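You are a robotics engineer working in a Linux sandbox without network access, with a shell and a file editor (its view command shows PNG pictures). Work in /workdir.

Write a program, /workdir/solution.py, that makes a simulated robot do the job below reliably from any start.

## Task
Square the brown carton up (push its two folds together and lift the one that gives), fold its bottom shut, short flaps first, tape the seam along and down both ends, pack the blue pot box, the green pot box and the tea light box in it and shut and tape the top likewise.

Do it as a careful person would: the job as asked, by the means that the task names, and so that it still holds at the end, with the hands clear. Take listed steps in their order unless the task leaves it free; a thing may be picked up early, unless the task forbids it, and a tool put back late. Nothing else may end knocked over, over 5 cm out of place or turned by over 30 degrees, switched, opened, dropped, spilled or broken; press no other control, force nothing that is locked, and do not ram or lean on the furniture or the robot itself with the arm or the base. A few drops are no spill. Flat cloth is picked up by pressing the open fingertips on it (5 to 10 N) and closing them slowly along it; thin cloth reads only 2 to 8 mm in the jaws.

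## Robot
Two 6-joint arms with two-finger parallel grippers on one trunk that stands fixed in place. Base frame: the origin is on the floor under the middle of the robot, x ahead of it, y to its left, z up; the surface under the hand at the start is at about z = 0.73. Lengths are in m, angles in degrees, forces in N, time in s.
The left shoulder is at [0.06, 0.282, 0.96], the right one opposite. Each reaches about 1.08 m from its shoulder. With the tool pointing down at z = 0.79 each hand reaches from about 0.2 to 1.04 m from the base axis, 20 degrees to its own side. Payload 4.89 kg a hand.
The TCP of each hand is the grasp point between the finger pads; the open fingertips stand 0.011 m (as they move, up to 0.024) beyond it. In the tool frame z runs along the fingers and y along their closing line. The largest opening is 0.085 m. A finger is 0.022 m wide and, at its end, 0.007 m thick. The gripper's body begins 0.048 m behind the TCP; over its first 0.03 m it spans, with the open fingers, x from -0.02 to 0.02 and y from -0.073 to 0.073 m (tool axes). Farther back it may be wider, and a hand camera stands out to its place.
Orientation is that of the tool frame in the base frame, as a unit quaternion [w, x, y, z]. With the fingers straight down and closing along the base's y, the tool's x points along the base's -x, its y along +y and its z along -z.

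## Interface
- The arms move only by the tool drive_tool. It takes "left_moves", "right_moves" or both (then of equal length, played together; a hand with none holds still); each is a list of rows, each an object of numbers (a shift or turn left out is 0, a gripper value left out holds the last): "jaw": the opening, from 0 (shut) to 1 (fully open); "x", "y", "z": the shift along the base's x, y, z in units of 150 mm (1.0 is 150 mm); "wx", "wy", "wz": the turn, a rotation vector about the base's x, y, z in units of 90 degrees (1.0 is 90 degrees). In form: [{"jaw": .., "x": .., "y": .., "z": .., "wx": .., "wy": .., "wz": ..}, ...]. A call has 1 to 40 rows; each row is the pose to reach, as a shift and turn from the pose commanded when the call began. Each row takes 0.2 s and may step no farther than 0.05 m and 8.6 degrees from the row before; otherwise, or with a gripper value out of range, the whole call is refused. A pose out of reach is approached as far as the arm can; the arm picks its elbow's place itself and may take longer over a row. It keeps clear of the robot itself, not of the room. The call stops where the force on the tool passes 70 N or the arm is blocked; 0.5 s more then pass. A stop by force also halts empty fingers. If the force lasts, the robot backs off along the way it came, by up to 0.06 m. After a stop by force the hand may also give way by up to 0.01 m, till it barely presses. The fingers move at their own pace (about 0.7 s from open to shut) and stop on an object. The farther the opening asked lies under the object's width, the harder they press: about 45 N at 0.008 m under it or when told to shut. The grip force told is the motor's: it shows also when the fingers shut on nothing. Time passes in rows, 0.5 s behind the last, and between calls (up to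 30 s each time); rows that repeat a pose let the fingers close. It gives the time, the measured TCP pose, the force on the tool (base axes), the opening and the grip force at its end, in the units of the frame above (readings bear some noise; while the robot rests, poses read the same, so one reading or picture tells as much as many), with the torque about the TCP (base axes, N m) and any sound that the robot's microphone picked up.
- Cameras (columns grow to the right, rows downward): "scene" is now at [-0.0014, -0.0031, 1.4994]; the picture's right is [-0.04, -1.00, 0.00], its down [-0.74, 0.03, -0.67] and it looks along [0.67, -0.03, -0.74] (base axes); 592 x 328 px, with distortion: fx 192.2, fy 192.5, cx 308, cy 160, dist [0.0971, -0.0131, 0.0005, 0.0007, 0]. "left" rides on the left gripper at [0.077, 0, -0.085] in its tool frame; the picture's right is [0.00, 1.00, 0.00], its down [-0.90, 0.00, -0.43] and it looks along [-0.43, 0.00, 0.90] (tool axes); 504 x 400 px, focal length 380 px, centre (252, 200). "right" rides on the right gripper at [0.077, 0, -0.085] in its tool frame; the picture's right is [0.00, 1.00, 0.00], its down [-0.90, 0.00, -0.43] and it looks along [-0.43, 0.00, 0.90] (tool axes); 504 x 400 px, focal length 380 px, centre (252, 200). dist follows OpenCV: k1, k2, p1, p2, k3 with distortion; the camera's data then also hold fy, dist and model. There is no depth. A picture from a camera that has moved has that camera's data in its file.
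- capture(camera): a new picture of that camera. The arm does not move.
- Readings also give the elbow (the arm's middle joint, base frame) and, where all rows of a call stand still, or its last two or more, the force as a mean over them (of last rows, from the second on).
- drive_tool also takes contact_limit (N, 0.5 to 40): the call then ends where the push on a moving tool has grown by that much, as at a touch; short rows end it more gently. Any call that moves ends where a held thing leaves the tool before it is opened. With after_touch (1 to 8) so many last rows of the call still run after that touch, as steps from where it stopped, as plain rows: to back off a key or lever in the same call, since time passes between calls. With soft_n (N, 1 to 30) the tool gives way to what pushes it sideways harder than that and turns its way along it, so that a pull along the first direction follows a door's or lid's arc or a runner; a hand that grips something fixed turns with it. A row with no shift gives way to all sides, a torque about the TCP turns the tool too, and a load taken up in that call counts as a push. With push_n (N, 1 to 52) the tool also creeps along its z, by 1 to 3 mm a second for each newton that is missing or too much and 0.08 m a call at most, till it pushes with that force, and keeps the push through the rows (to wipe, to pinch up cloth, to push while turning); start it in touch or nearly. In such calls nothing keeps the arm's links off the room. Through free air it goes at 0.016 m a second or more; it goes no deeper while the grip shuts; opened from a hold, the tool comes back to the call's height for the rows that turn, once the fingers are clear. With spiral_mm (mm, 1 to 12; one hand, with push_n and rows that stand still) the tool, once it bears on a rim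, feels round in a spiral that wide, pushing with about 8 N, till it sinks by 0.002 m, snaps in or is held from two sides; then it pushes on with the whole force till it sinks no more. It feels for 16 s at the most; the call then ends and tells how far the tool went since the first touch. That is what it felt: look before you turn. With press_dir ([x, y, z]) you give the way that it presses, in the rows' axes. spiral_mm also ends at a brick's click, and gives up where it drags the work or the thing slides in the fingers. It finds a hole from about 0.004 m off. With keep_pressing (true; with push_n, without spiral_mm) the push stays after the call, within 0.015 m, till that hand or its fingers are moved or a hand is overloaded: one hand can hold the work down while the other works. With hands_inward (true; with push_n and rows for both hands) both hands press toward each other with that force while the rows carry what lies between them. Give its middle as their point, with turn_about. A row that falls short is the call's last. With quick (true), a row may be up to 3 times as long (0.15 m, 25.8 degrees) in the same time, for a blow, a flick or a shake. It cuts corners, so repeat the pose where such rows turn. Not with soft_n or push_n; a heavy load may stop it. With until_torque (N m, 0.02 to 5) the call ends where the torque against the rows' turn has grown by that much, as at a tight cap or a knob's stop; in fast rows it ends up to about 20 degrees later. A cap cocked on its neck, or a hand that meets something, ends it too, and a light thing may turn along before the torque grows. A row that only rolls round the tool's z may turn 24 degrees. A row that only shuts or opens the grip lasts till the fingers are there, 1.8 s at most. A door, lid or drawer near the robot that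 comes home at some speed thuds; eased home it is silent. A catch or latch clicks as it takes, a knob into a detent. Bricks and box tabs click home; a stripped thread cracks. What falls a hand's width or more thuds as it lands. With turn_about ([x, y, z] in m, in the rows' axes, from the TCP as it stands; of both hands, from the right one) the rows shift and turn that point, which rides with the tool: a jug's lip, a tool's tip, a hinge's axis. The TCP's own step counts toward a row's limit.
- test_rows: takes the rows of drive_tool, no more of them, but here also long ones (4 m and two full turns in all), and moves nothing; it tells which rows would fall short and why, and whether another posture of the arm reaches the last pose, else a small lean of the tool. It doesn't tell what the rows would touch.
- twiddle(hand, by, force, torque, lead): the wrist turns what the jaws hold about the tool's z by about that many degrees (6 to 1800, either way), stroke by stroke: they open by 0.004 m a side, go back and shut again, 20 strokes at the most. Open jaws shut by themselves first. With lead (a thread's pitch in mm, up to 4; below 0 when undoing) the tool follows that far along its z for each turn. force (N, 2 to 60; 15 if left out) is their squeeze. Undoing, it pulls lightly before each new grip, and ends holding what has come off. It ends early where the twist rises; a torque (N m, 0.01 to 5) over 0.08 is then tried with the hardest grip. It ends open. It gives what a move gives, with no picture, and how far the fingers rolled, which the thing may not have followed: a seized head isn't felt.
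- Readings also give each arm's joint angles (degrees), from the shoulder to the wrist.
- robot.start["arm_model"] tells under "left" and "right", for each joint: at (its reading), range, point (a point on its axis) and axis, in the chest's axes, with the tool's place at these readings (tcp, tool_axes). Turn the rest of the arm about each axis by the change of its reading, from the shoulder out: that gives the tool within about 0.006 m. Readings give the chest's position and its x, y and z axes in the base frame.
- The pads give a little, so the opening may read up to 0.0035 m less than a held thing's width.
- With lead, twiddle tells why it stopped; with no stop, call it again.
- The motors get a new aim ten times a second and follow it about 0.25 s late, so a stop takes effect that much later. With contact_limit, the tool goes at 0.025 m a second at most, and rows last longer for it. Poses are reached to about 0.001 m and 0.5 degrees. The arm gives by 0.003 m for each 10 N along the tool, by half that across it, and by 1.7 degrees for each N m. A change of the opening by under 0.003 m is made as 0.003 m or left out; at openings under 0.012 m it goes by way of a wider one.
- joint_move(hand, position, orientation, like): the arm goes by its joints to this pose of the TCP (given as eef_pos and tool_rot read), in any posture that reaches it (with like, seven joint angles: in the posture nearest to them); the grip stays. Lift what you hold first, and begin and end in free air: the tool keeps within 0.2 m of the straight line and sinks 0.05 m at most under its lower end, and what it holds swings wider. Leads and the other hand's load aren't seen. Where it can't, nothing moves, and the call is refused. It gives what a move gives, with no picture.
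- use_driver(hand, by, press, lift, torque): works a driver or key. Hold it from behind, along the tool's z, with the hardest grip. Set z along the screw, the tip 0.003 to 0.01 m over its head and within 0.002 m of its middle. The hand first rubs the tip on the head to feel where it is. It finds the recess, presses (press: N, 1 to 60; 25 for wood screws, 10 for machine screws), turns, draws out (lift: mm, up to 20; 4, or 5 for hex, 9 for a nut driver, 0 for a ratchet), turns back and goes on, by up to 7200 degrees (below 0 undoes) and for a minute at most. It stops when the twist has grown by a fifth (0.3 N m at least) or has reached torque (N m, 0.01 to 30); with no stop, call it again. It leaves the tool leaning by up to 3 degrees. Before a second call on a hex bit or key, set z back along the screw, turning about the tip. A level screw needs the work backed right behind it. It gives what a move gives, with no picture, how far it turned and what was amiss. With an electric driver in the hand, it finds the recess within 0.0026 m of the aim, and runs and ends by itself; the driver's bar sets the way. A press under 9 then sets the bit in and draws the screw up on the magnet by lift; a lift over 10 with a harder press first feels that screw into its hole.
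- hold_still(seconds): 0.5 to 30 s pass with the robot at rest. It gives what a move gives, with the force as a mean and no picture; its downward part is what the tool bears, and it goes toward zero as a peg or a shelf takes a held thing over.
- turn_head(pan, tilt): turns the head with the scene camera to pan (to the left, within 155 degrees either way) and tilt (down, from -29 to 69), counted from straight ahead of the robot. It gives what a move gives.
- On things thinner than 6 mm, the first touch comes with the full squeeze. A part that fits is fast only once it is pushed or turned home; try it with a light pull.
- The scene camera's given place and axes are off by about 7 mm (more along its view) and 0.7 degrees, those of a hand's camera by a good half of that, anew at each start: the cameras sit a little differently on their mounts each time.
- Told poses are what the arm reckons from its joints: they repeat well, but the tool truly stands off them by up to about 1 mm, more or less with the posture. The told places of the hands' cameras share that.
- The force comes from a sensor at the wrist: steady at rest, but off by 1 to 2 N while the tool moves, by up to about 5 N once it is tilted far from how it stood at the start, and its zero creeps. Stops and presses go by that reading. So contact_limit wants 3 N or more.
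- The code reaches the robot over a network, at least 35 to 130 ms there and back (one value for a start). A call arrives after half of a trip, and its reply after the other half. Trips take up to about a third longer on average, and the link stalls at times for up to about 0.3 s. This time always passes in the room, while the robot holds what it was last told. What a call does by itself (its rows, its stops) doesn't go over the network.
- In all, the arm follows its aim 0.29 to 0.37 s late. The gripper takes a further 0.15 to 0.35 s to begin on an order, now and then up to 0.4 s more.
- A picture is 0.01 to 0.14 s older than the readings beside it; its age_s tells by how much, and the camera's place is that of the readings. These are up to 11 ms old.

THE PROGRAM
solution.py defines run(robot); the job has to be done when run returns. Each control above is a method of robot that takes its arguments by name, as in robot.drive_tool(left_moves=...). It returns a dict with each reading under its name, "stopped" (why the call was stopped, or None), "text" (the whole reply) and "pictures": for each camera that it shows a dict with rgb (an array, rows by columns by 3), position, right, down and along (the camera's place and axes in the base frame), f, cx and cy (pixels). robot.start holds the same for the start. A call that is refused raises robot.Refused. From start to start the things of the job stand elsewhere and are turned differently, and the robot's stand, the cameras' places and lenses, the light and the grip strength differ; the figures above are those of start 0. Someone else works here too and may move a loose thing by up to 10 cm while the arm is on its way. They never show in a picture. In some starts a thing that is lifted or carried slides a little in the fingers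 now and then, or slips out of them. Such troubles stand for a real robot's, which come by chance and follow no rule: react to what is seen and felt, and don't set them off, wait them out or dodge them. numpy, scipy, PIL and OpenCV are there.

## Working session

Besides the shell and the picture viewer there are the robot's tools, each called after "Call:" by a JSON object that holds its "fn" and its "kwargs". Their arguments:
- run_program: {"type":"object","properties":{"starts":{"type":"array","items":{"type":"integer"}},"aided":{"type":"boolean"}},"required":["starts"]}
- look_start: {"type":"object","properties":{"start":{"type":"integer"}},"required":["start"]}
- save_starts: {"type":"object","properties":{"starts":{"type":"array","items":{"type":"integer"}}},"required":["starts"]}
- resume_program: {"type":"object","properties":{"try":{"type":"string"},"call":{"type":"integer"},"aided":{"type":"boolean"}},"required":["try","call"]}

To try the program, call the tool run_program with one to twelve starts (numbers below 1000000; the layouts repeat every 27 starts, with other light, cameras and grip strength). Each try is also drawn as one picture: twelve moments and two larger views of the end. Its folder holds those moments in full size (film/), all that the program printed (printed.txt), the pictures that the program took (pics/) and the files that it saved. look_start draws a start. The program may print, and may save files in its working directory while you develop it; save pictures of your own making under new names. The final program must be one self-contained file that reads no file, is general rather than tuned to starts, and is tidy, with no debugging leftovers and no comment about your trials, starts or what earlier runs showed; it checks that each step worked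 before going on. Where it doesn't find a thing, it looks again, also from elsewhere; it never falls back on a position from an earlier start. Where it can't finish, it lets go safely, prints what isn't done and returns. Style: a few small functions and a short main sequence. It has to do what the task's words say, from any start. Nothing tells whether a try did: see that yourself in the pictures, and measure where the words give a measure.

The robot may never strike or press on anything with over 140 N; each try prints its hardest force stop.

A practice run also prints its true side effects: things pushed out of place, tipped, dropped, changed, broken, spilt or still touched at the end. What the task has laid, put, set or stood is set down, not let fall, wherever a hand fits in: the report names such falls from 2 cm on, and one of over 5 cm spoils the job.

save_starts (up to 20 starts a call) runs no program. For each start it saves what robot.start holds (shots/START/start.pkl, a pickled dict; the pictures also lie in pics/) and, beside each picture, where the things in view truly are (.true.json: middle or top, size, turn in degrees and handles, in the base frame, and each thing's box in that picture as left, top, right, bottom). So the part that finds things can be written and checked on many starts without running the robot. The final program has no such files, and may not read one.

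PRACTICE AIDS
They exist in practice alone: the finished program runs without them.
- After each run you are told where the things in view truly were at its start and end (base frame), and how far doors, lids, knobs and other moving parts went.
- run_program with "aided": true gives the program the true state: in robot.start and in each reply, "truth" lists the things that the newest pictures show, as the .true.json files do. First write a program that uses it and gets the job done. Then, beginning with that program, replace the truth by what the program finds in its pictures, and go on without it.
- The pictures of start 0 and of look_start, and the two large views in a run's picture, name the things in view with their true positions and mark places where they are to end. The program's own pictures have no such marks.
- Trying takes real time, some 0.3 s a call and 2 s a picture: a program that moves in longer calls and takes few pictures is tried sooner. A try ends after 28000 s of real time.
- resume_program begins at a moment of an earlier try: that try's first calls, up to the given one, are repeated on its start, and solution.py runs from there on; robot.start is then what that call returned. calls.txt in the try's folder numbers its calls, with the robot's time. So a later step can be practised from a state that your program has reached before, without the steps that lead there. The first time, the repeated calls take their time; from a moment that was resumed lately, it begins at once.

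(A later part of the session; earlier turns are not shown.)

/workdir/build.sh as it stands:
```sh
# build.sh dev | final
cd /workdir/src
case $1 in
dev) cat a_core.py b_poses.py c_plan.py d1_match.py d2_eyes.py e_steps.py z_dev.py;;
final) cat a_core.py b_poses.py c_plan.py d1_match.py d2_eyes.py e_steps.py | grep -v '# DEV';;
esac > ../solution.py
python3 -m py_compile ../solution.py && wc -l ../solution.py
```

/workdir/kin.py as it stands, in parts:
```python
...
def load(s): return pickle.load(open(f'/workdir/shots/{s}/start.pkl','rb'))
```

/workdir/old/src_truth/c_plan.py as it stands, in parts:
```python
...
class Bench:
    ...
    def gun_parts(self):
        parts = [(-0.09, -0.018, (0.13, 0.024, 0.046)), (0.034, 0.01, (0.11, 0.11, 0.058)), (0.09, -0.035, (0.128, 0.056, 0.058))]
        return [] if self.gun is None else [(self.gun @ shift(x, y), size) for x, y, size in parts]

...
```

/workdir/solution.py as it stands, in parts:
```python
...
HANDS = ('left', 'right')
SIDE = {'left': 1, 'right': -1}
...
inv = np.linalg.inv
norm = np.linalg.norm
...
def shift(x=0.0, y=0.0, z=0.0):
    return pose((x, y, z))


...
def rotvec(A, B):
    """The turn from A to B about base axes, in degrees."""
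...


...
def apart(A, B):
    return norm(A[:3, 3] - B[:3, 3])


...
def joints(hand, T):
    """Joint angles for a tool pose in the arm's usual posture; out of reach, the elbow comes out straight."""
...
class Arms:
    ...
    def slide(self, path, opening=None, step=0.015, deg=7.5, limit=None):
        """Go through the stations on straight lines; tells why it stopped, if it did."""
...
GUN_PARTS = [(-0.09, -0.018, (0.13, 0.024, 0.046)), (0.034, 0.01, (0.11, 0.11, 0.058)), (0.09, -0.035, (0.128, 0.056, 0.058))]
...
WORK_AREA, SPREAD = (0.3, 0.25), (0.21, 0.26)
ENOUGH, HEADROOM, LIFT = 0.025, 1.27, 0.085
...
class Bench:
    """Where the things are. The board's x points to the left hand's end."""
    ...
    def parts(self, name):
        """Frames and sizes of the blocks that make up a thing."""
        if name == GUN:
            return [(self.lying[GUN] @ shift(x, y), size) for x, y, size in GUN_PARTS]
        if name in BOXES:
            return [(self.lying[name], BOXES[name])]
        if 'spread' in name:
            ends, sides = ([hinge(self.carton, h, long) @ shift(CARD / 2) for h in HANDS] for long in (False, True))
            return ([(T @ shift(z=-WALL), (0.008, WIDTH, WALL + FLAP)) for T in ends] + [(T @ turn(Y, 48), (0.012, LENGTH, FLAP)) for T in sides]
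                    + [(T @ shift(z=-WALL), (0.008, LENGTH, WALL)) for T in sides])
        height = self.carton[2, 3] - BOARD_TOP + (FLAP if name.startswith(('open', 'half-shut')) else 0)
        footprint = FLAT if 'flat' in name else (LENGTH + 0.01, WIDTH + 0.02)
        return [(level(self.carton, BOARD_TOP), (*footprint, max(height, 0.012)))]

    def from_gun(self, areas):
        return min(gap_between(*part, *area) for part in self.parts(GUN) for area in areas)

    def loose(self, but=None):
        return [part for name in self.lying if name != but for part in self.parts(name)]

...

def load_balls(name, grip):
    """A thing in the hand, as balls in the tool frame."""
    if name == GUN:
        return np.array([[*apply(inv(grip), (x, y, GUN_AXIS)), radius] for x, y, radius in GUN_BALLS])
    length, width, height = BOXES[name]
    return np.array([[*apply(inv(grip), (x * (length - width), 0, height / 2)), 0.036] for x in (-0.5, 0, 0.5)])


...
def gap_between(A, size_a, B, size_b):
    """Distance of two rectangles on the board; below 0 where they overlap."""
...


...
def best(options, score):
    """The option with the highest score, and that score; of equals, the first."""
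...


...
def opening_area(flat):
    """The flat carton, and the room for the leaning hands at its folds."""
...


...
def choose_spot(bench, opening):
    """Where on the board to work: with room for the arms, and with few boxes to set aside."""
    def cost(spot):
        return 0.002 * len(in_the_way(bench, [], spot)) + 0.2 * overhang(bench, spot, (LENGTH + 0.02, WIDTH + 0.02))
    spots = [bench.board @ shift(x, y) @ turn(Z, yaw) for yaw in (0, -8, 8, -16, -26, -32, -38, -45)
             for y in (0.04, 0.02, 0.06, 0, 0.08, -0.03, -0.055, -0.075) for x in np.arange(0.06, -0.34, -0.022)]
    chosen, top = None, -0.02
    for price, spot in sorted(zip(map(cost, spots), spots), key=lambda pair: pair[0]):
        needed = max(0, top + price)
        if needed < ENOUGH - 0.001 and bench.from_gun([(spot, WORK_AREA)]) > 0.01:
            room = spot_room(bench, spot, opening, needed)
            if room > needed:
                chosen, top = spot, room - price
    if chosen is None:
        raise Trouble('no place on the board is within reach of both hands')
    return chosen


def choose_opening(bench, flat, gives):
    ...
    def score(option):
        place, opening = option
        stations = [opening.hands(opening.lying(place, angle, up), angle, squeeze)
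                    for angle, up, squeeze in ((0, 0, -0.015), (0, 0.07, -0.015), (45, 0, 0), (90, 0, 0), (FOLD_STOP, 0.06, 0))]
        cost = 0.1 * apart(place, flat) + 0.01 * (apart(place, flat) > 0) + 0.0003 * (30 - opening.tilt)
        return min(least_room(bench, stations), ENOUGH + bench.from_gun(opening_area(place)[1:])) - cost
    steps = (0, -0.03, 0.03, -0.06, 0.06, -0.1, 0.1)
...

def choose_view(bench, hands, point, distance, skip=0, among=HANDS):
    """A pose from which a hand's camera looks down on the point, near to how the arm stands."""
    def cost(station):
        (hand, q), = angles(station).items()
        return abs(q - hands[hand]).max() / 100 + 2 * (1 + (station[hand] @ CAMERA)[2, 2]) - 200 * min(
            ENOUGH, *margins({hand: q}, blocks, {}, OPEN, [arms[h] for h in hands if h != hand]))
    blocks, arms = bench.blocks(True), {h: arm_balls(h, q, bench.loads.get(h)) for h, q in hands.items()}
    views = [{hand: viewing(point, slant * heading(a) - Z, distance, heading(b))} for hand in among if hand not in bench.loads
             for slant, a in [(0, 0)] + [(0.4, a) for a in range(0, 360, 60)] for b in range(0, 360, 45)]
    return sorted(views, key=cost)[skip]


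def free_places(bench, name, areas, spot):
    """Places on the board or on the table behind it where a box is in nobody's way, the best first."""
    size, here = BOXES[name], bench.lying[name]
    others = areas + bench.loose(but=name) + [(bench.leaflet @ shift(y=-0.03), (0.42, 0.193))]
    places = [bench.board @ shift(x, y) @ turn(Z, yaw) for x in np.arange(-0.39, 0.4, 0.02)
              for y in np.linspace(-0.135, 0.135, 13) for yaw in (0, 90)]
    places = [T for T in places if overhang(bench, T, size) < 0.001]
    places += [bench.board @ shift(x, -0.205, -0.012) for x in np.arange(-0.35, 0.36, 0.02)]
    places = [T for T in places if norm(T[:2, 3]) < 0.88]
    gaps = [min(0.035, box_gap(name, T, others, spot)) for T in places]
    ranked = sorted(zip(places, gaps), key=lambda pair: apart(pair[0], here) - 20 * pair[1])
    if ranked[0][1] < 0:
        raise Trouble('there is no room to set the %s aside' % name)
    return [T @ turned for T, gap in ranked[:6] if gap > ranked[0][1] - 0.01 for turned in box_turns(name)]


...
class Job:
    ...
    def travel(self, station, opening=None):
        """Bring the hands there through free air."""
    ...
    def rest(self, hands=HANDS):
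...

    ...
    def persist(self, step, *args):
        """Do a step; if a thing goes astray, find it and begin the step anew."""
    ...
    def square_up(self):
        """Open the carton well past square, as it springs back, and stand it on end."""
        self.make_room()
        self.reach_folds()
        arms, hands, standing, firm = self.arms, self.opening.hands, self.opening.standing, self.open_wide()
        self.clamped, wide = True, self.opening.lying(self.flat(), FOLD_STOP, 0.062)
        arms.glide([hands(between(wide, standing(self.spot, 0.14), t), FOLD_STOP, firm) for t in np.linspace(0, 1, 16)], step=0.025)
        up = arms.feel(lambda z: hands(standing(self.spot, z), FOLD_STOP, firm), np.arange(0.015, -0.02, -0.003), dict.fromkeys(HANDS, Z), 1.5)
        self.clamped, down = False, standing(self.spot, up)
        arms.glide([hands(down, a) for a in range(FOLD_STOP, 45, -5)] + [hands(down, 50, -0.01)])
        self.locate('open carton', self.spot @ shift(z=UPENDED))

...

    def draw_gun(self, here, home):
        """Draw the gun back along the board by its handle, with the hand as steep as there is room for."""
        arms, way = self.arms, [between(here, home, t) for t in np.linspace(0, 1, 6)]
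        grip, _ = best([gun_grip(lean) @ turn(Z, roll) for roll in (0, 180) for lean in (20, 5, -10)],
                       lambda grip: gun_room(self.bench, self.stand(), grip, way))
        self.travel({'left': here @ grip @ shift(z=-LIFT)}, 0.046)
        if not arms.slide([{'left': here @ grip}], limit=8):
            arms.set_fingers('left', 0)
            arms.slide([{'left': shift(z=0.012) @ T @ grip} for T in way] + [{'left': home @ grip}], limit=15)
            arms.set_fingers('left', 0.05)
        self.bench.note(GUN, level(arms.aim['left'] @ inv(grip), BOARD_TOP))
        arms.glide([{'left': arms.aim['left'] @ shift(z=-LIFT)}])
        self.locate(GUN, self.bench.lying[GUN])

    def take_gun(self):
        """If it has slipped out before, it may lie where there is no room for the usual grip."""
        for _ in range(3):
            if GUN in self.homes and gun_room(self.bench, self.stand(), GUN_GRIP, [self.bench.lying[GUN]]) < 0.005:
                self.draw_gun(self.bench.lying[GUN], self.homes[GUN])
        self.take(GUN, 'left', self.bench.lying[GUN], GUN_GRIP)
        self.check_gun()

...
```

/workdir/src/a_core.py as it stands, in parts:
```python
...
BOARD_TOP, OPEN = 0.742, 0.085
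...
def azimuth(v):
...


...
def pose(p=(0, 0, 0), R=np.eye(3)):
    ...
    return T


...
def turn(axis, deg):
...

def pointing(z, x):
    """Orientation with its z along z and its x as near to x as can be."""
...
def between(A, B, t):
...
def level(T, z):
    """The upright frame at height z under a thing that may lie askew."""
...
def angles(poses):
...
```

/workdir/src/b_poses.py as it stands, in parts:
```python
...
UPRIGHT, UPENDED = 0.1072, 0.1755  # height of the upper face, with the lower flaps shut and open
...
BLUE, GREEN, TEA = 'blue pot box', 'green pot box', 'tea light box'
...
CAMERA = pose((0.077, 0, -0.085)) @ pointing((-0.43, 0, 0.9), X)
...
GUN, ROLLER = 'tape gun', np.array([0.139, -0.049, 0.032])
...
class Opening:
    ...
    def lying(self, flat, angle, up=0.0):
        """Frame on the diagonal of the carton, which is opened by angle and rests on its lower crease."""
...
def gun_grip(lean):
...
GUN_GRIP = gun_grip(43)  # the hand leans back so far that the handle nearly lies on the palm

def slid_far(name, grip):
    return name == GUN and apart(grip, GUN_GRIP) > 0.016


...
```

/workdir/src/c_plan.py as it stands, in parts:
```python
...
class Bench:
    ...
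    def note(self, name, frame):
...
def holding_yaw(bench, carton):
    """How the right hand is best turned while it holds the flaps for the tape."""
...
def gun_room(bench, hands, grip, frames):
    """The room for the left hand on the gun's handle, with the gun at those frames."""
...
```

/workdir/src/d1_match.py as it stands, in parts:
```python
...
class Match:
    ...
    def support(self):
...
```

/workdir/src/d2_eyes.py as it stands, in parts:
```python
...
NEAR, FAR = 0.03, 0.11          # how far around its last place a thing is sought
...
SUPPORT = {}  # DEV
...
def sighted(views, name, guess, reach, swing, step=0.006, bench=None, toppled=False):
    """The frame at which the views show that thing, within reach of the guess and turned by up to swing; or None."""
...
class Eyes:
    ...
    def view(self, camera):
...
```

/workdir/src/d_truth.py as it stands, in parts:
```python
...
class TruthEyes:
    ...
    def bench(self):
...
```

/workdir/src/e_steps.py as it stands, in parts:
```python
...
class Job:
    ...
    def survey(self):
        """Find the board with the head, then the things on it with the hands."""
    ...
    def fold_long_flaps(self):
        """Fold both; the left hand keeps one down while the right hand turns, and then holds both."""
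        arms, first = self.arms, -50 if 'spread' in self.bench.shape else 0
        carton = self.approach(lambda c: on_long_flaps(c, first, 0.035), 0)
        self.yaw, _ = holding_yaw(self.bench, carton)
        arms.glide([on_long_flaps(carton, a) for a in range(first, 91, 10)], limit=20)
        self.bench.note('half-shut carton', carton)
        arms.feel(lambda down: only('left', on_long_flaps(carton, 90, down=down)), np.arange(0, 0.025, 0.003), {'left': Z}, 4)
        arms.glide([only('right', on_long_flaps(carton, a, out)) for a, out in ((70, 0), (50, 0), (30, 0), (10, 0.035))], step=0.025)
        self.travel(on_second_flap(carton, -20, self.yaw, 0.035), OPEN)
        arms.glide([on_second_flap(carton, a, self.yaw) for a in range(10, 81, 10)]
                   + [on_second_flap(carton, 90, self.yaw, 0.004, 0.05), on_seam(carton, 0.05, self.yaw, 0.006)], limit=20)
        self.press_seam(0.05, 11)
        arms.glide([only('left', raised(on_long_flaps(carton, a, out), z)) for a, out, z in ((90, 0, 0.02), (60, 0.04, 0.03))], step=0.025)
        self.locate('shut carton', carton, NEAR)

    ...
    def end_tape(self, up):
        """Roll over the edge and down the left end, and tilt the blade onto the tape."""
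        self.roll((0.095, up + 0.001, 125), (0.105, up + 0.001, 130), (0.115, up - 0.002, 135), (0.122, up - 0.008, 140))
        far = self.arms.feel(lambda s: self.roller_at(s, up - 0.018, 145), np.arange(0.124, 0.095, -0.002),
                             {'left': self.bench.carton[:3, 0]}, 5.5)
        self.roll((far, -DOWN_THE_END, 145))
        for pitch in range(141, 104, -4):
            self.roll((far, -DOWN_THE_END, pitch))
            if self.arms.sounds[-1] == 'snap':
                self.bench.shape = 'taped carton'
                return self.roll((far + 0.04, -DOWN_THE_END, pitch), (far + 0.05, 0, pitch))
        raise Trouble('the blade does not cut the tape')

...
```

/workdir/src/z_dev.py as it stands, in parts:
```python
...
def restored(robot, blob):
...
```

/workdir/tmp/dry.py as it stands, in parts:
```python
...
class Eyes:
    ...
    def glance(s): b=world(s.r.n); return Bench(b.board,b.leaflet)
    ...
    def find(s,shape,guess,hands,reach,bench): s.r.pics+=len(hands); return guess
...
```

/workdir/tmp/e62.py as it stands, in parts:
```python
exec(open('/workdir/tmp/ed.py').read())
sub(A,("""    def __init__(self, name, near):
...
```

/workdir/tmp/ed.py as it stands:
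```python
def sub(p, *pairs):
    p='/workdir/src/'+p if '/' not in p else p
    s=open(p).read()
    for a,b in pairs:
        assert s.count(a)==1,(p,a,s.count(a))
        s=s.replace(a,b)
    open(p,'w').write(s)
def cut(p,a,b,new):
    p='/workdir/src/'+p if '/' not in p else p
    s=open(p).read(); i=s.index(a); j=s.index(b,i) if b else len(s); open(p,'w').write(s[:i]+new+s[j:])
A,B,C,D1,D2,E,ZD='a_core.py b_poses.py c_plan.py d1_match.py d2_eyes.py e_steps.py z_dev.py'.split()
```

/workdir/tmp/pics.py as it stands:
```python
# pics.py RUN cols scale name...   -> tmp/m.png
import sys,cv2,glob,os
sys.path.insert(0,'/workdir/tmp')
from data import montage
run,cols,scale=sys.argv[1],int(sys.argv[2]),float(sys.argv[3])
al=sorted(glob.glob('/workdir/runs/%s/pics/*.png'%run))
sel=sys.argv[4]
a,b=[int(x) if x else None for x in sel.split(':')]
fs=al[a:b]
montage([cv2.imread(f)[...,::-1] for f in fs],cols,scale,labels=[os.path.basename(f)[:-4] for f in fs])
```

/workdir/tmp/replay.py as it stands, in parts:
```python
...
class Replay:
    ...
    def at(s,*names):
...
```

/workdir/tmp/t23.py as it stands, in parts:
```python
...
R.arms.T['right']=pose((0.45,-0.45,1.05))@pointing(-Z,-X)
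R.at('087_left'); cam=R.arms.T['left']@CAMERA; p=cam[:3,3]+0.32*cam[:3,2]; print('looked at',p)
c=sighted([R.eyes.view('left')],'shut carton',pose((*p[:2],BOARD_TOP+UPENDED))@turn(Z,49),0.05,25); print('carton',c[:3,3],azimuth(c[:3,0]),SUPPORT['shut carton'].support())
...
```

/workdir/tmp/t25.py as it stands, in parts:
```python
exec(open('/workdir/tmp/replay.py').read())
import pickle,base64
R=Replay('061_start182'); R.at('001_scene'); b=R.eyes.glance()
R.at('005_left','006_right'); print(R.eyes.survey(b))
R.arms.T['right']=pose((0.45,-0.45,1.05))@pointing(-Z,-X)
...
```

View /workdir/tmp/m1.png

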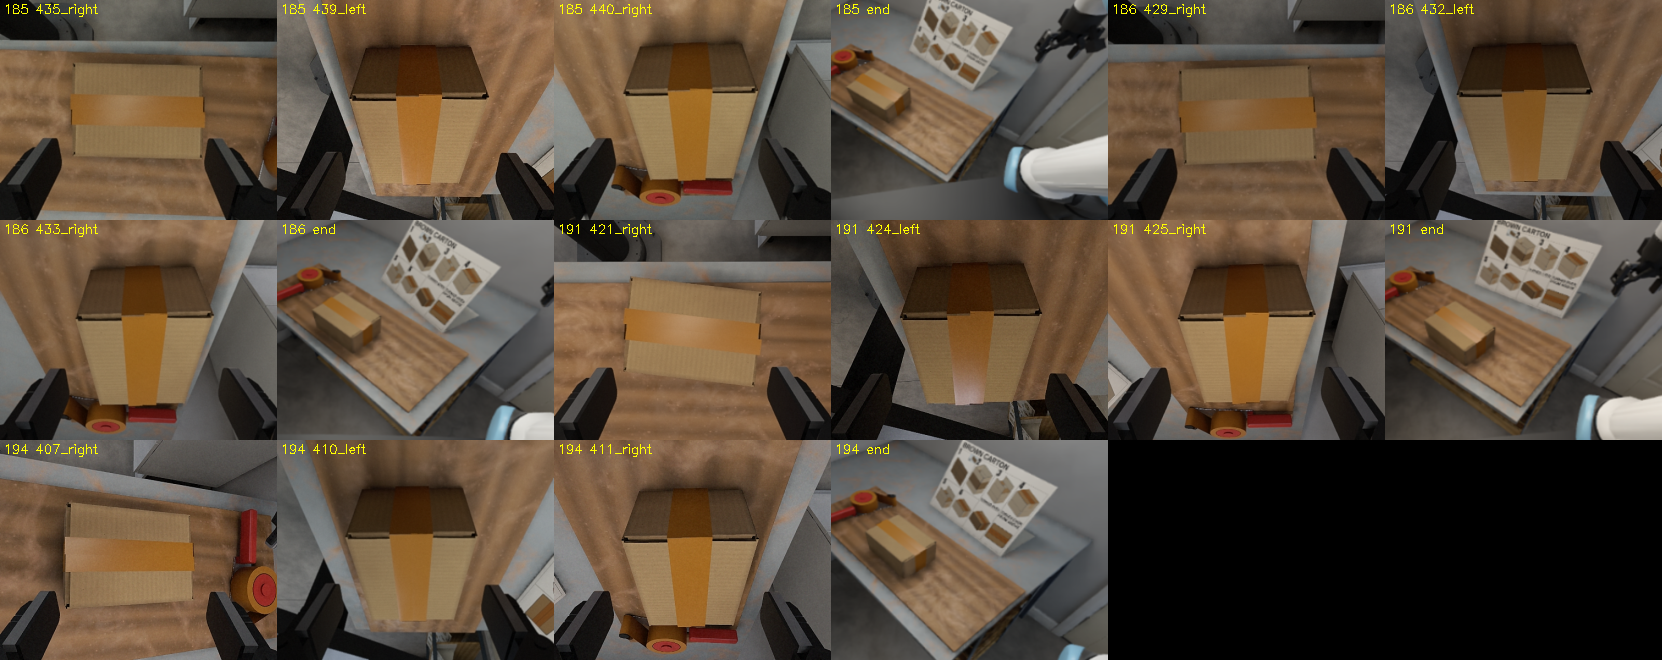

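View /workdir/tmp/m2.png

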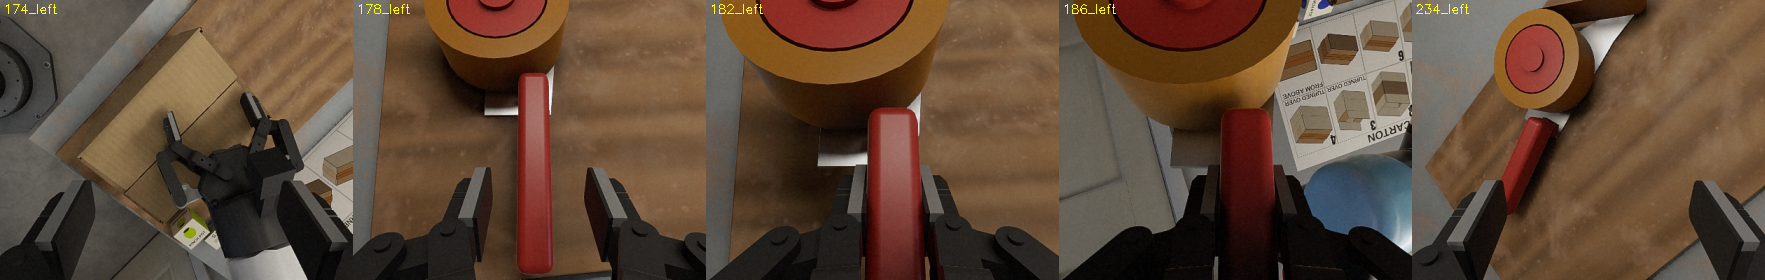

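View /workdir/runs/065_start189/film.png

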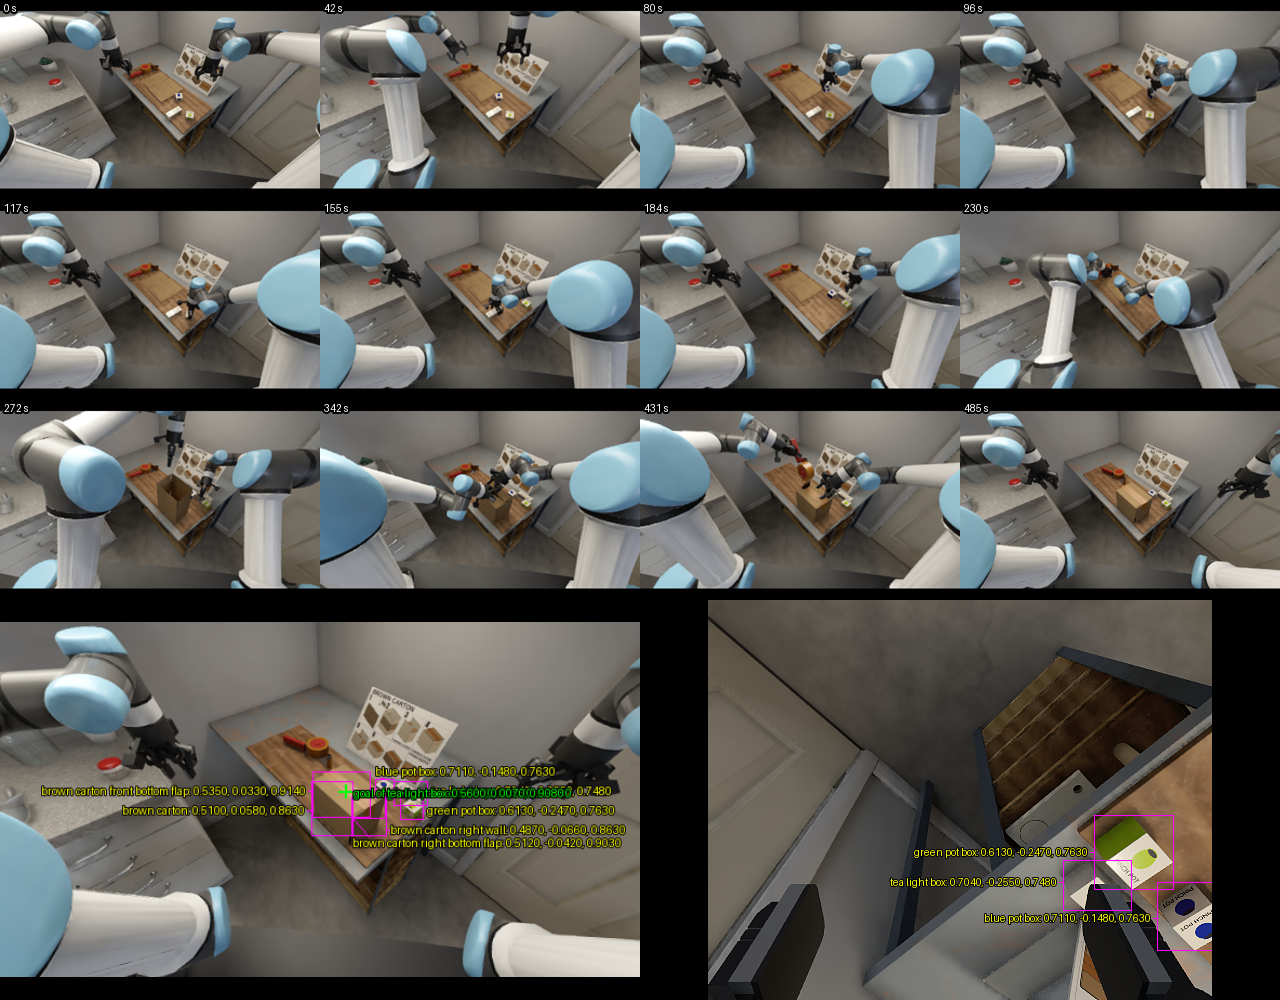

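```bash
cd /workdir; export OMP_NUM_THREADS=1 OPENBLAS_NUM_THREADS=1; cat > tmp/t26.py <<'EOF'
exec(open('/workdir/tmp/replay.py').read())
import pickle,base64
R=Replay('065_start189'); R.at('001_scene'); b=R.eyes.glance()
R.at('005_left','006_right'); print(R.eyes.survey(b)); print('board',b.board[:3,3],azimuth(b.board[:3,0]))
home=b.lying[GUN]; print('home',home[:3,3],azimuth(home[:3,0]))
R.arms.T['right']=pose((0.45,-0.45,1.05))@pointing(-Z,-X)
R.at('174_left')
c=sighted([R.eyes.view('left')],'shut carton',pose((0.56,0.007,BOARD_TOP+UPENDED))@turn(Z,45),0.03,15); print(c[:3,3])
b.note('taped carton',c)
for n,p,y in ((BLUE,(0.711,-0.148,0.742),-45),(GREEN,(0.613,-0.247,0.742),45),(TEA,(0.704,-0.255,0.73),-135)): b.note(n,pose(p)@turn(Z,y))
R.at('234_left'); cam=R.arms.T['left']@CAMERA; p=cam[:3,3]+0.32*cam[:3,2]; print('looked at',p)
g=R.eyes.find(GUN,pose(p)@turn(Z,-50),['left'],FAR,b); print('gun',g[:3,3],azimuth(g[:3,0]),SUPPORT[GUN].support())
b.note(GUN,level(g,BOARD_TOP)); g=b.lying[GUN]
stand=angles(R.arms.T)
print('usual',gun_room(b,stand,GUN_GRIP,[g]), 'home', gun_room(b,stand,GUN_GRIP,[home]))
way=[between(g,home,t) for t in np.linspace(0,1,6)]
for roll in (0,180):
    for lean in (43,20,5,-10,-25):
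        print(roll,lean,np.array([gun_room(b,stand,gun_grip(lean)@turn(Z,roll),[T]) for T in way]))
print('usual along the way',np.array([gun_room(b,stand,GUN_GRIP,[T]) for T in way]))
state=dict(bench=vars(b),opening=None,yaw=holding_yaw(b,c)[0],homes={GUN:level(home,BOARD_TOP)},seam_held=None)
open('/workdir/tmp/s189.b64','wb').write(base64.b64encode(pickle.dumps((state,R.eyes.mounts,{}))))
EOF
python3 tmp/t26.py; cat tmp/dryall.sh; ls tmp | tr '\n' ' '
```

```text
[]
board [0.779 0.109 0.742] 44.75265674816768
home [0.996 0.323 0.742] -50.126938596331485
[0.554 0.007 0.917]
looked at [0.907 0.243 0.741]
gun [0.965 0.194 0.741] -117.9005435799869 0.7385026624986342
usual -0.012 home 0.025
0 43 [-0.012 -0.012  0.006  0.025  0.025  0.025]
0 20 [-0.012 -0.012  0.011  0.025  0.025  0.025]
0 5 [-0.012 -0.012  0.007  0.024  0.025  0.025]
0 -10 [-0.012 -0.003 -0.003 -0.012 -0.012 -0.012]
0 -25 [ 0.015  0.001 -0.012 -0.012 -0.012 -0.012]
180 43 [-0.012 -0.012  0.006  0.025  0.025  0.025]
180 20 [-0.012 -0.012  0.011  0.025  0.025  0.025]
180 5 [-0.012 -0.012  0.007  0.024  0.025  0.025]
180 -10 [-0.012 -0.003 -0.003 -0.012 -0.012 -0.012]
180 -25 [ 0.015  0.001 -0.012 -0.012 -0.012 -0.012]
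usual along the way [-0.012 -0.012  0.006  0.025  0.025  0.025]
cd /workdir; export OMP_NUM_THREADS=1 OPENBLAS_NUM_THREADS=1
(python3 tmp/dry.py $1 0 1 2 3 4 5 6 7 8 9 10 11 12 13 > tmp/o1.txt 2>&1 &  python3 tmp/dry.py $1 14 15 16 17 18 19 20 21 22 23 24 25 26 > tmp/o2.txt 2>&1; wait); cat tmp/o1.txt tmp/o2.txt | grep -v "put_down>travel.*load block"
around.sh blue.py body.pkl calfit.py contacts.py d.txt data.py dry.py dryall.sh e1.py e2.py e3.py e4.py e5.py e6.py e62.py ed.py ends.py ev0.pkl ev1.pkl evalfind.py evalglance.py evalheld.py evalsurvey.py evshow.py f117.py fitarm.py fitarm2.py flat0.pkl flat1.pkl g0.txt g1.txt geofit.py gunfit.py gunmap.py h0.txt h1.txt handle.py hold.py ims.pkl leaf0.pkl leaf1.pkl load.py log.sh m.png m1.png m2.png mont.py mounts.pkl moves.py o1.txt o2.txt pics.py plot.py pm.py probe2.py rect.py replay.py resume.py rooms.py s1.py s171.b64 s182.b64 s189.b64 s25.py scan.py scan2.py scan3.py scan4.py spots.pkl t1.py t10.py t11.py t12.py t13.py t14.py t15.py t16.py t17.py t18.py t19.py t2.py t20.py t21.py t22.py t23.py t24.py t25.py t26.py t3.py t4.py t5.py t6.py t7.py t8.py t9.py v0.py v1.py v2.py wide.py x_171.sh x_182.sh x_draw.py x_open.py x_pop.py 
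```

```bash
cd /workdir; export OMP_NUM_THREADS=1 OPENBLAS_NUM_THREADS=1
cat > tmp/e66.py <<'EOF'
exec(open('/workdir/tmp/ed.py').read())
sub(B,("""

def slid_far(""","""# A hand that leans towards the roll grips farther from it, and turns its camera away.
DRAWING_GRIPS = [shift(min(0, 0.001 * lean)) @ gun_grip(lean) @ turn(Z, roll)
                 for roll in (0, 180) for lean in (20, 5, -10, -25, -40) if roll or lean > -20]


def slid_far("""))
sub(C,("""            return [(self.lying[GUN] @ shift(x, y), size) for x, y, size in GUN_PARTS]
""","""            return gun_parts(self.lying[GUN])
"""),
("""    def from_gun(self, areas):
        return min(gap_between(*part, *area) for part in self.parts(GUN) for area in areas)

""","""    def under_leaflet(self):
        return self.leaflet @ shift(y=-0.03), (0.42, 0.193)

"""),
("""def load_balls(name, grip):""","""def gun_parts(frame):
    return [(frame @ shift(x, y), size) for x, y, size in GUN_PARTS]


def gun_gap(frame, areas):
    return min(gap_between(*part, *area) for part in gun_parts(frame) for area in areas)


def load_balls(name, grip):"""),
("bench.from_gun([(spot, WORK_AREA)])","gun_gap(bench.lying[GUN], [(spot, WORK_AREA)])"),
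("bench.from_gun(opening_area(place)[1:])","gun_gap(bench.lying[GUN], opening_area(place)[1:])"),
("[(bench.leaflet @ shift(y=-0.03), (0.42, 0.193))]","[bench.under_leaflet()]"),
("""def choose_view(""",'''def choose_drawing(bench, hands, home):
    """A grip on the fallen gun, and a way along the board to where there is room for the usual grip."""
    others = bench.loose(but=GUN) + bench.parts(bench.shape) + [bench.under_leaflet()]

    def plan(goal):
        way = [between(bench.lying[GUN], goal, t) for t in np.linspace(0, 1, 7)]
        grip, room = best(DRAWING_GRIPS, lambda grip: gun_room(bench, hands, grip, way))
        room = min(room, gun_room(bench, hands, GUN_GRIP, [goal]), *(0.01 + gun_gap(T, others) for T in way[2:]))
        return room - 0.02 * apart(goal, home) - 0.00005 * norm(rotvec(goal, home)), grip, way
    goals = [pose(bench.board[:3, :3] @ [x, y, 0]) @ home @ turn(Z, yaw)
             for x in (0, -0.07, -0.14, -0.21) for y in (0, 0.04) for yaw in range(-50, 51, 25)]
    return max(map(plan, goals), key=lambda plan: plan[0])[1:]


def choose_view('''))
sub(E,('''    def draw_gun(self, here, home):
        """Draw the gun back along the board by its handle, with the hand as steep as there is room for."""
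        arms, way = self.arms, [between(here, home, t) for t in np.linspace(0, 1, 6)]
        grip, _ = best([gun_grip(lean) @ turn(Z, roll) for roll in (0, 180) for lean in (20, 5, -10)],
                       lambda grip: gun_room(self.bench, self.stand(), grip, way))
        self.travel({'left': here @ grip @ shift(z=-LIFT)}, 0.046)
        if not arms.slide([{'left': here @ grip}], limit=8):
''','''    def draw_gun(self):
        """Draw the gun along the board by its handle, to where it can be taken as usual."""
        arms, (grip, way) = self.arms, choose_drawing(self.bench, self.stand(), self.homes[GUN])
        self.travel({'left': way[0] @ grip @ shift(z=-LIFT)}, 0.046)
        if not arms.slide([{'left': way[0] @ grip}], limit=8):
'''),
("[{'left': home @ grip}], limit=15)","[{'left': way[-1] @ grip}], limit=15)"),
("self.draw_gun(self.bench.lying[GUN], self.homes[GUN])","self.draw_gun()"))
EOF
python3 tmp/e66.py; grep -n -B3 -A8 DRAWING_GRIPS src/b_poses.py; grep -n from_gun src/*.py tmp/dry.py
cat > tmp/t27.py <<'EOF'
exec(open('/workdir/tmp/replay.py').read())
import pickle,base64,collections
def bench_of(d):
    b=Bench(None,None); vars(b).update(d); return b
def judge(b,home,stand):
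    g=b.lying[GUN]
    if gun_room(b,stand,GUN_GRIP,[g])>=0.005: return 'usual',None
    way=[between(g,home,t) for t in np.linspace(0,1,6)]
    old=max(gun_room(b,stand,gun_grip(l)@turn(Z,r),way) for r in (0,180) for l in (20,5,-10))
    t=time.time(); grip,way=choose_drawing(b,stand,home); t=time.time()-t
    others=b.loose(but=GUN)+b.parts(b.shape)+[b.under_leaflet()]
    new=min(gun_room(b,stand,grip,way),gun_room(b,stand,GUN_GRIP,way[-1:])); gap=min(gun_gap(T,others) for T in way[2:])
    q=np.array([joints('left',T@grip) for T in way]); jump=abs(np.diff(q,axis=0)).max()
    k=[i for i,G in enumerate(DRAWING_GRIPS) if G is grip][0]
    return ('old ok' if old>0 else 'old no')+(', new ok' if new>0 and jump<100 else ', new jump' if new>0 else ', new no')+(' bump' if gap<-0.01 else ''),(k,round(new,3),round(gap,3),round(apart(way[-1],home),2),round(norm(rotvec(way[-1],home))),round(t,1))
stand=angles({h:pose((0.45,0.45*SIDE[h],1.05))@pointing(-Z,-X) for h in HANDS})
if sys.argv[1]=='189':
    st=pickle.loads(base64.b64decode(open('/workdir/tmp/s189.b64').read()))[0]; print(judge(bench_of(st['bench']),st['homes'][GUN],stand)); sys.exit()
rng=np.random.default_rng(int(sys.argv[1])); N=collections.Counter(); seen=set()
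for f in sorted(glob.glob('/workdir/runs/0[45]*/states.pkl')):
    lay=int(f.split('start')[1].split('/')[0])%27
    S=[s for s in pickle.load(open(f,'rb')) if s[1]=='tape']
    if not S or lay in seen or lay%2!=int(sys.argv[1]): continue
    seen.add(lay); b=bench_of(pickle.loads(S[0][3])[0]['bench']); b.loads={}; home=b.lying[GUN]; n=0
    while n<6:
        g=pose(b.board[:3,:3]@[rng.uniform(-0.22,0.03),rng.uniform(-0.06,0.08),0])@home@turn(Z,rng.uniform(-100,100))
        if gun_gap(g,b.loose(but=GUN)+b.parts(b.shape))<0.005: continue
        n+=1; b.lying[GUN]=g; r=judge(b,home,stand); N[r[0]]+=1
        if 'new ok' not in r[0] and r[1] or 'bump' in r[0]: print(lay,r,(inv(b.board)@g)[:2,3],round(azimuth((inv(home)@g)[:3,0])))
print(len(seen),N)
EOF
python3 tmp/t27.py 189; (python3 tmp/t27.py 0 > tmp/o1.txt 2>&1 & python3 tmp/t27.py 1 > tmp/o2.txt 2>&1; wait); cat tmp/o1.txt tmp/o2.txt
```

```text
129-
130-GUN_GRIP = gun_grip(43)  # the hand leans back so far that the handle nearly lies on the palm
131-# A hand that leans towards the roll grips farther from it, and turns its camera away.
132:DRAWING_GRIPS = [shift(min(0, 0.001 * lean)) @ gun_grip(lean) @ turn(Z, roll)
133-                 for roll in (0, 180) for lean in (20, 5, -10, -25, -40) if roll or lean > -20]
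134-
135-
136-def slid_far(name, grip):
137-    return name == GUN and apart(grip, GUN_GRIP) > 0.016
138-
139-
140-def rolling(carton, along, up, pitch, grip=GUN_GRIP):
('old no, new ok', (7, np.float64(0.015), np.float64(0.1), np.float64(0.08), 25, 1.8))
6 ('old no, new no', (6, np.float64(-0.005), np.float64(0.061), np.float64(0.0), 0, 2.0)) [0.158 0.022] 11
12 ('old no, new no', (0, np.float64(-0.012), np.float64(0.188), np.float64(0.0), 0, 1.8)) [ 0.333 -0.014] -63
24 ('old ok, new jump', (1, 0.025, np.float64(0.052), np.float64(0.0), 25, 1.7)) [0.218 0.055] 99
14 Counter({'usual': 39, 'old ok, new ok': 39, 'old no, new ok': 3, 'old no, new no': 2, 'old ok, new jump': 1})
1 ('old ok, new ok bump', (3, 0.025, np.float64(-0.032), np.float64(0.04), 50, 2.1)) [ 0.276 -0.033] 60
13 ('old no, new no', (6, np.float64(-0.01), np.float64(-0.005), np.float64(0.0), 0, 1.9)) [ 0.116 -0.028] 12
13 ('old no, new no', (6, np.float64(-0.015), np.float64(0.046), np.float64(0.0), 0, 2.0)) [0.103 0.076] 8
23 ('old no, new no', (6, np.float64(-0.014), np.float64(0.062), np.float64(0.0), 0, 1.8)) [0.149 0.018] 11
25 ('old ok, new jump', (2, 0.025, np.float64(0.01), np.float64(0.0), 25, 1.8)) [ 0.192 -0.042] 93
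13 Counter({'usual': 40, 'old ok, new ok': 33, 'old no, new no': 3, 'old ok, new ok bump': 1, 'old ok, new jump': 1})
```

```bash
cd /workdir; export OMP_NUM_THREADS=1 OPENBLAS_NUM_THREADS=1; cat > tmp/e67.py <<'EOF'
exec(open('/workdir/tmp/ed.py').read())
sub(C,("for t in np.linspace(0, 1, 7)]","for t in np.linspace(0, 1, 16)]"),("for T in way[2:]))","for T in way[4:]))"))
sub(B,("""lies on the palm
# A hand""","""lies on the palm

# A hand"""))
EOF
python3 tmp/e67.py; sed -i 's/for T in way\[2:\]/for T in way[4:]/' tmp/t27.py
python3 tmp/t27.py 189; (python3 tmp/t27.py 0 > tmp/o1.txt 2>&1 & python3 tmp/t27.py 1 > tmp/o2.txt 2>&1; wait); cat tmp/o1.txt tmp/o2.txt
cat > tmp/x_189.sh <<'XEOF'
cd /workdir; bash build.sh dev && cat >> solution.py <<EOF


import base64
FIRST = 200
def plain_run(robot):
    job = restored(robot, base64.b64decode('$(cat tmp/s189.b64)'))
    job.persist(job.tape)
    job.rest()
EOF
python3 -m py_compile solution.py
XEOF
bash tmp/x_189.sh
```

```text
('old no, new ok', (7, np.float64(0.015), np.float64(0.091), np.float64(0.08), 25, 3.7))
6 ('old no, new no', (6, np.float64(-0.005), np.float64(0.06), np.float64(0.0), 0, 3.6)) [0.158 0.022] 11
12 ('old no, new no', (0, np.float64(-0.012), np.float64(0.188), np.float64(0.0), 0, 3.6)) [ 0.333 -0.014] -63
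14 Counter({'old ok, new ok': 40, 'usual': 39, 'old no, new ok': 3, 'old no, new no': 2})
1 ('old ok, new ok bump', (3, np.float64(0.023), np.float64(-0.041), np.float64(0.07), 0, 3.6)) [ 0.276 -0.033] 60
13 ('old no, new no', (6, np.float64(-0.01), np.float64(-0.007), np.float64(0.0), 0, 3.7)) [ 0.116 -0.028] 12
13 ('old no, new no', (6, np.float64(-0.015), np.float64(0.043), np.float64(0.0), 0, 3.6)) [0.103 0.076] 8
23 ('old no, new no', (6, np.float64(-0.014), np.float64(0.052), np.float64(0.0), 0, 3.4)) [0.149 0.018] 11
25 ('old ok, new no bump', (1, np.float64(-0.003), np.float64(-0.017), np.float64(0.07), 50, 3.5)) [ 0.192 -0.042] 93
13 Counter({'usual': 40, 'old ok, new ok': 33, 'old no, new no': 3, 'old ok, new ok bump': 1, 'old ok, new no bump': 1})
1809 ../solution.py
```

Call:
{"fn": "resume_program", "kwargs": {"try": "065_start189", "call": 200, "aided": true}}

```text
start 189: the program ran to its end; ended at 562 s after 40 calls; force stops 0; side effects: none; picture: runs/066_start189/film.png
truly, at the start (base frame, m): blue pot box middle [0.669, -0.038, 0.763], turned -82.0 degrees; brown carton inside top [0.841, 0.204, 0.815], turned -137.0 degrees; green pot box middle [0.496, -0.116, 0.763], turned 81.0 degrees; tea light box middle [0.515, -0.004, 0.76], turned -51.0 degrees; brown carton right top flap middle [0.803, -0.004, 0.746], turned to -0.0 degrees (shut 90.0, open 0.0); brown carton right wall middle [0.746, 0.056, 0.746], turned to 2.0 degrees (shut 90.0, open 0.0); carton leaflet middle [0.941, -0.195, 0.863], turned -134.0 degrees; brown carton back top flap middle [0.827, 0.013, 0.753], turned to 0.0 degrees (shut 90.0, open 0.0); brown carton back bottom flap middle [0.71, 0.14, 0.753], turned to 0.0 degrees (shut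 90.0, open 0.0); brown carton back wall middle [0.768, 0.077, 0.753], turned to 178.0 degrees (shut 90.0, open 0.0); brown carton right bottom flap middle [0.69, 0.116, 0.746], turned to -0.0 degrees (shut 90.0, open 0.0); slotted kiln shelf middle [0.696, -0.251, 0.598], turned -135.0 degrees
truly, at the end (base frame, m): brown carton middle [0.51, 0.058, 0.863], turned -135.0 degrees; blue pot box middle [0.711, -0.148, 0.763], turned -45.0 degrees; brown carton inside top [0.56, 0.007, 0.908], turned -135.0 degrees; green pot box middle [0.614, -0.247, 0.763], turned 45.0 degrees; tea light box middle [0.704, -0.255, 0.748], turned -135.0 degrees; brown carton right wall middle [0.487, -0.066, 0.863], turned to 88.2 degrees (shut 90.0, open 0.0); brown carton right bottom flap middle [0.512, -0.042, 0.903], turned to 101.2 degrees (shut 90.0, open 0.0); brown carton front bottom flap middle [0.535, 0.033, 0.914], turned to 90.8 degrees (shut 90.0, open 0.0)
truly, parts that move: brown carton right top flap turns from 90 (shut) to 0 (open) degrees: -0 at the start, -0 to -0 on the way, -0 at the end; brown carton right wall turns from 90 (shut) to 0 (open) degrees: 2 at the start, 2 to 135 on the way, 88.2 at the end; brown carton back top flap turns from 90 (shut) to 0 (open) degrees: 0 at the start, -0.1 to 0.8 on the way, 0.7 at the end; brown carton back bottom flap turns from 90 (shut) to 0 (open) degrees: 0 at the start, 0 to 90.8 on the way, 90.7 at the end; brown carton back wall turns from 90 (shut) to 0 (open) degrees: 178 at the start, 45 to 178 on the way, 91.8 at the end; brown carton right bottom flap turns from 90 (shut) to 0 (open) degrees: -0 at the start, -0 to 172 on the way, 101.2 at the end; brown carton left bottom flap turns from 90 (shut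) to 0 (open) degrees: 0 at the start, 0 to 172 on the way, 102.9 at the end; brown carton front bottom flap turns from 90 (shut) to 0 (open) degrees: 0 at the start, 0 to 91 on the way, 90.8 at the end
```

```bash
cd /workdir; export OMP_NUM_THREADS=1 OPENBLAS_NUM_THREADS=1; bash build.sh final; cat runs/066_start189/printed.txt; cut -c1-150 runs/066_start189/log.txt | grep -v feel; python3 tmp/pics.py 066_start189 5 0.6 -10:
```

```text
1579 ../solution.py

201 t475 tape>take_gun>draw_gun>travel x20 L p[0.958 0.267 0.859] F[-0.3 -0.3  0.8] w0.0465 g0  
202 t478 tape>take_gun>draw_gun>travel x8 L p[0.972 0.247 0.84 ] F[0.6 0.2 0.8] w0.0465 g0  
203 t482 tape>take_gun>draw_gun x6 L p[0.998 0.295 0.774] F[ 0.3 -0.2  1.4] w0.0465 g0  
204 t484 tape>take_gun>draw_gun>set_fingers x6 L p[0.998 0.295 0.774] F[ 0.5 -0.4  1.5] w0.0221 g32  
205 t492 tape>take_gun>draw_gun x17 L p[0.874 0.399 0.774] F[-0.5  1.5  1.7] w0.0221 g32  
206 t495 tape>take_gun>draw_gun>set_fingers x6 L p[0.874 0.399 0.774] F[0.  0.4 1.9] w0.0504 g0  
207 t497 tape>take_gun>draw_gun x6 L p[0.888 0.346 0.839] F[1.2 0.5 0.4] w0.0507 g0  
208 t498 tape>take_gun>draw_gun>locate>travel x5 L p[0.881 0.204 0.928] F[1.1 0.9 0.7] w0.0851 g0  
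209 tape>take_gun>draw_gun>locate>find left  bbf=90.8 btf=0.7 bw=91.8 fbf=90.9 lbf=103.4 ltf=0.0 lw=88.2 rbf=101.2 rtf=-0.0 rw=88.2
   => tape gun sup 0.72 moved [0.5 -2.5 0.0 mm -0.5 deg] error [0.2 -1.5 0.0 mm 0.4 deg]  
210 t506 tape>take_gun>take>travel x21 L p[0.889 0.383 0.845] F[-0.5 -1.1  1. ] w0.0465 g0  
211 t508 tape>take_gun>take>travel x6 L p[0.868 0.417 0.836] F[-1.2 -1.   1.5] w0.0465 g0  
212 tape>take_gun>take>confirm>find left  bbf=90.8 btf=0.7 bw=91.8 fbf=90.9 lbf=103.4 ltf=0.0 lw=88.2 rbf=101.2 rtf=-0.0 rw=88.2
   => tape gun sup 0.68 moved [0.2 0.8 0.0 mm 0.0 deg] error [0.5 -0.6 0.0 mm 0.4 deg]  
213 t513 tape>take_gun>take x7 L p[0.883 0.36  0.773] F[-1.4 -0.8  0.4] w0.0465 g0  
214 t516 tape>take_gun>take>pinch>set_fingers x6 L p[0.883 0.36  0.774] F[-0.3 -1.1  1.3] w0.0221 g32  
215 t518 tape>take_gun>take x6 L p[0.883 0.36  0.858] F[-0.5 -0.7 -3.3] w0.0221 g31  
216 tape>take_gun>take>grip>held left  bbf=90.7 btf=0.7 bw=91.8 fbf=90.9 lbf=103.2 ltf=0.0 lw=88.2 rbf=101.2 rtf=-0.0 rw=88.2
   => held tape gun sup 0.60 [-2.346  1.279  3.648] [ 1.664  0.    -2.142]
217 t521 tape>put_down>travel x4 L p[0.939 0.363 0.86 ] F[-0.9 -0.5 -3.7] w0.0221 g32  
218 tape>put_down>grip>held left  bbf=90.7 btf=0.7 bw=91.8 fbf=90.9 lbf=103.2 ltf=0.0 lw=88.2 rbf=101.2 rtf=-0.0 rw=88.2
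   => held tape gun sup 0.58 [-0.018  0.981 -0.724] [1.475 0.    0.661]
219 t527 tape>put_down x6 L p[0.939 0.363 0.792] F[-0.8 -0.3 -2.5] w0.0221 g31  
229 t540 tape>put_down x5 L p[0.939 0.363 0.772] F[-0.9 -0.6  1.9] w0.0501 g0  
230 t541 tape>put_down x3 L p[0.939 0.363 0.802] F[-0.9 -0.8  1. ] w0.0501 g0  
231 t543 tape>put_down x3 L p[0.939 0.363 0.861] F[ 0.1 -0.4  0.7] w0.0501 g0  
232 tape>put_down>find left  bbf=90.7 btf=0.7 bw=91.8 fbf=90.8 lbf=102.9 ltf=0.0 lw=88.2 rbf=101.2 rtf=-0.0 rw=88.2
   => tape gun sup 0.72 moved [-1.3 -0.6 0.0 mm 0.0 deg] error [-0.3 -0.3 0.0 mm -0.1 deg]  
233 t545 tape>locate>travel x3 R p[ 0.591 -0.092  1.103] F[ 0.5 -0.4 -0.1] w0.0851 g0  
234 tape>locate>find right  bbf=90.7 btf=0.7 bw=91.8 fbf=90.8 lbf=102.9 ltf=0.0 lw=88.2 rbf=101.2 rw=88.2
   => taped carton sup 0.37 moved [3.2 -2.9 0.0 mm 0.3 deg] error [0.6 0.9 0.0 mm -0.1 deg]  [ 1.661 -2.986 -0.23 ]
235 t554 tape>travel x20 L p[0.804 0.181 0.954] F[-0.1 -0.5  1. ] w0.0848 g0 R p[ 0.5   -0.084  1.045] F[0.6 0.2 0. ] w0.0851 g0  
236 t557 tape>travel x13 L p[0.663 0.111 1.028] F[ 0.4 -1.1  0.8] w0.0848 g0 R p[ 0.454 -0.097  1.027] F[-0.8  0.9  0. ] w0.0851 g0  
237 tape><genexpr>>taped_end left  bbf=90.7 btf=0.7 bw=91.8 fbf=90.8 ftf=-0.2 lbf=102.9 ltf=0.0 lw=88.2 rbf=101.2 rw=88.2
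238 tape><genexpr>>taped_end right  bbf=90.7 btf=0.7 bw=91.8 fbf=90.8 ftf=-0.2 lbf=102.9 ltf=0.0 lw=88.2 rbf=101.2 rtf=-0.0 rw=88.2
239 t562 rest>travel x17 L p[0.45 0.45 1.05] F[ 0.  -0.9  0.5] w0.0848 g0 R p[ 0.45 -0.45  1.05] F[-0.2  1.2 -0.5] w0.0851 g0  
240  scene  fbf=90.8 rbf=101.2 rw=88.2
```

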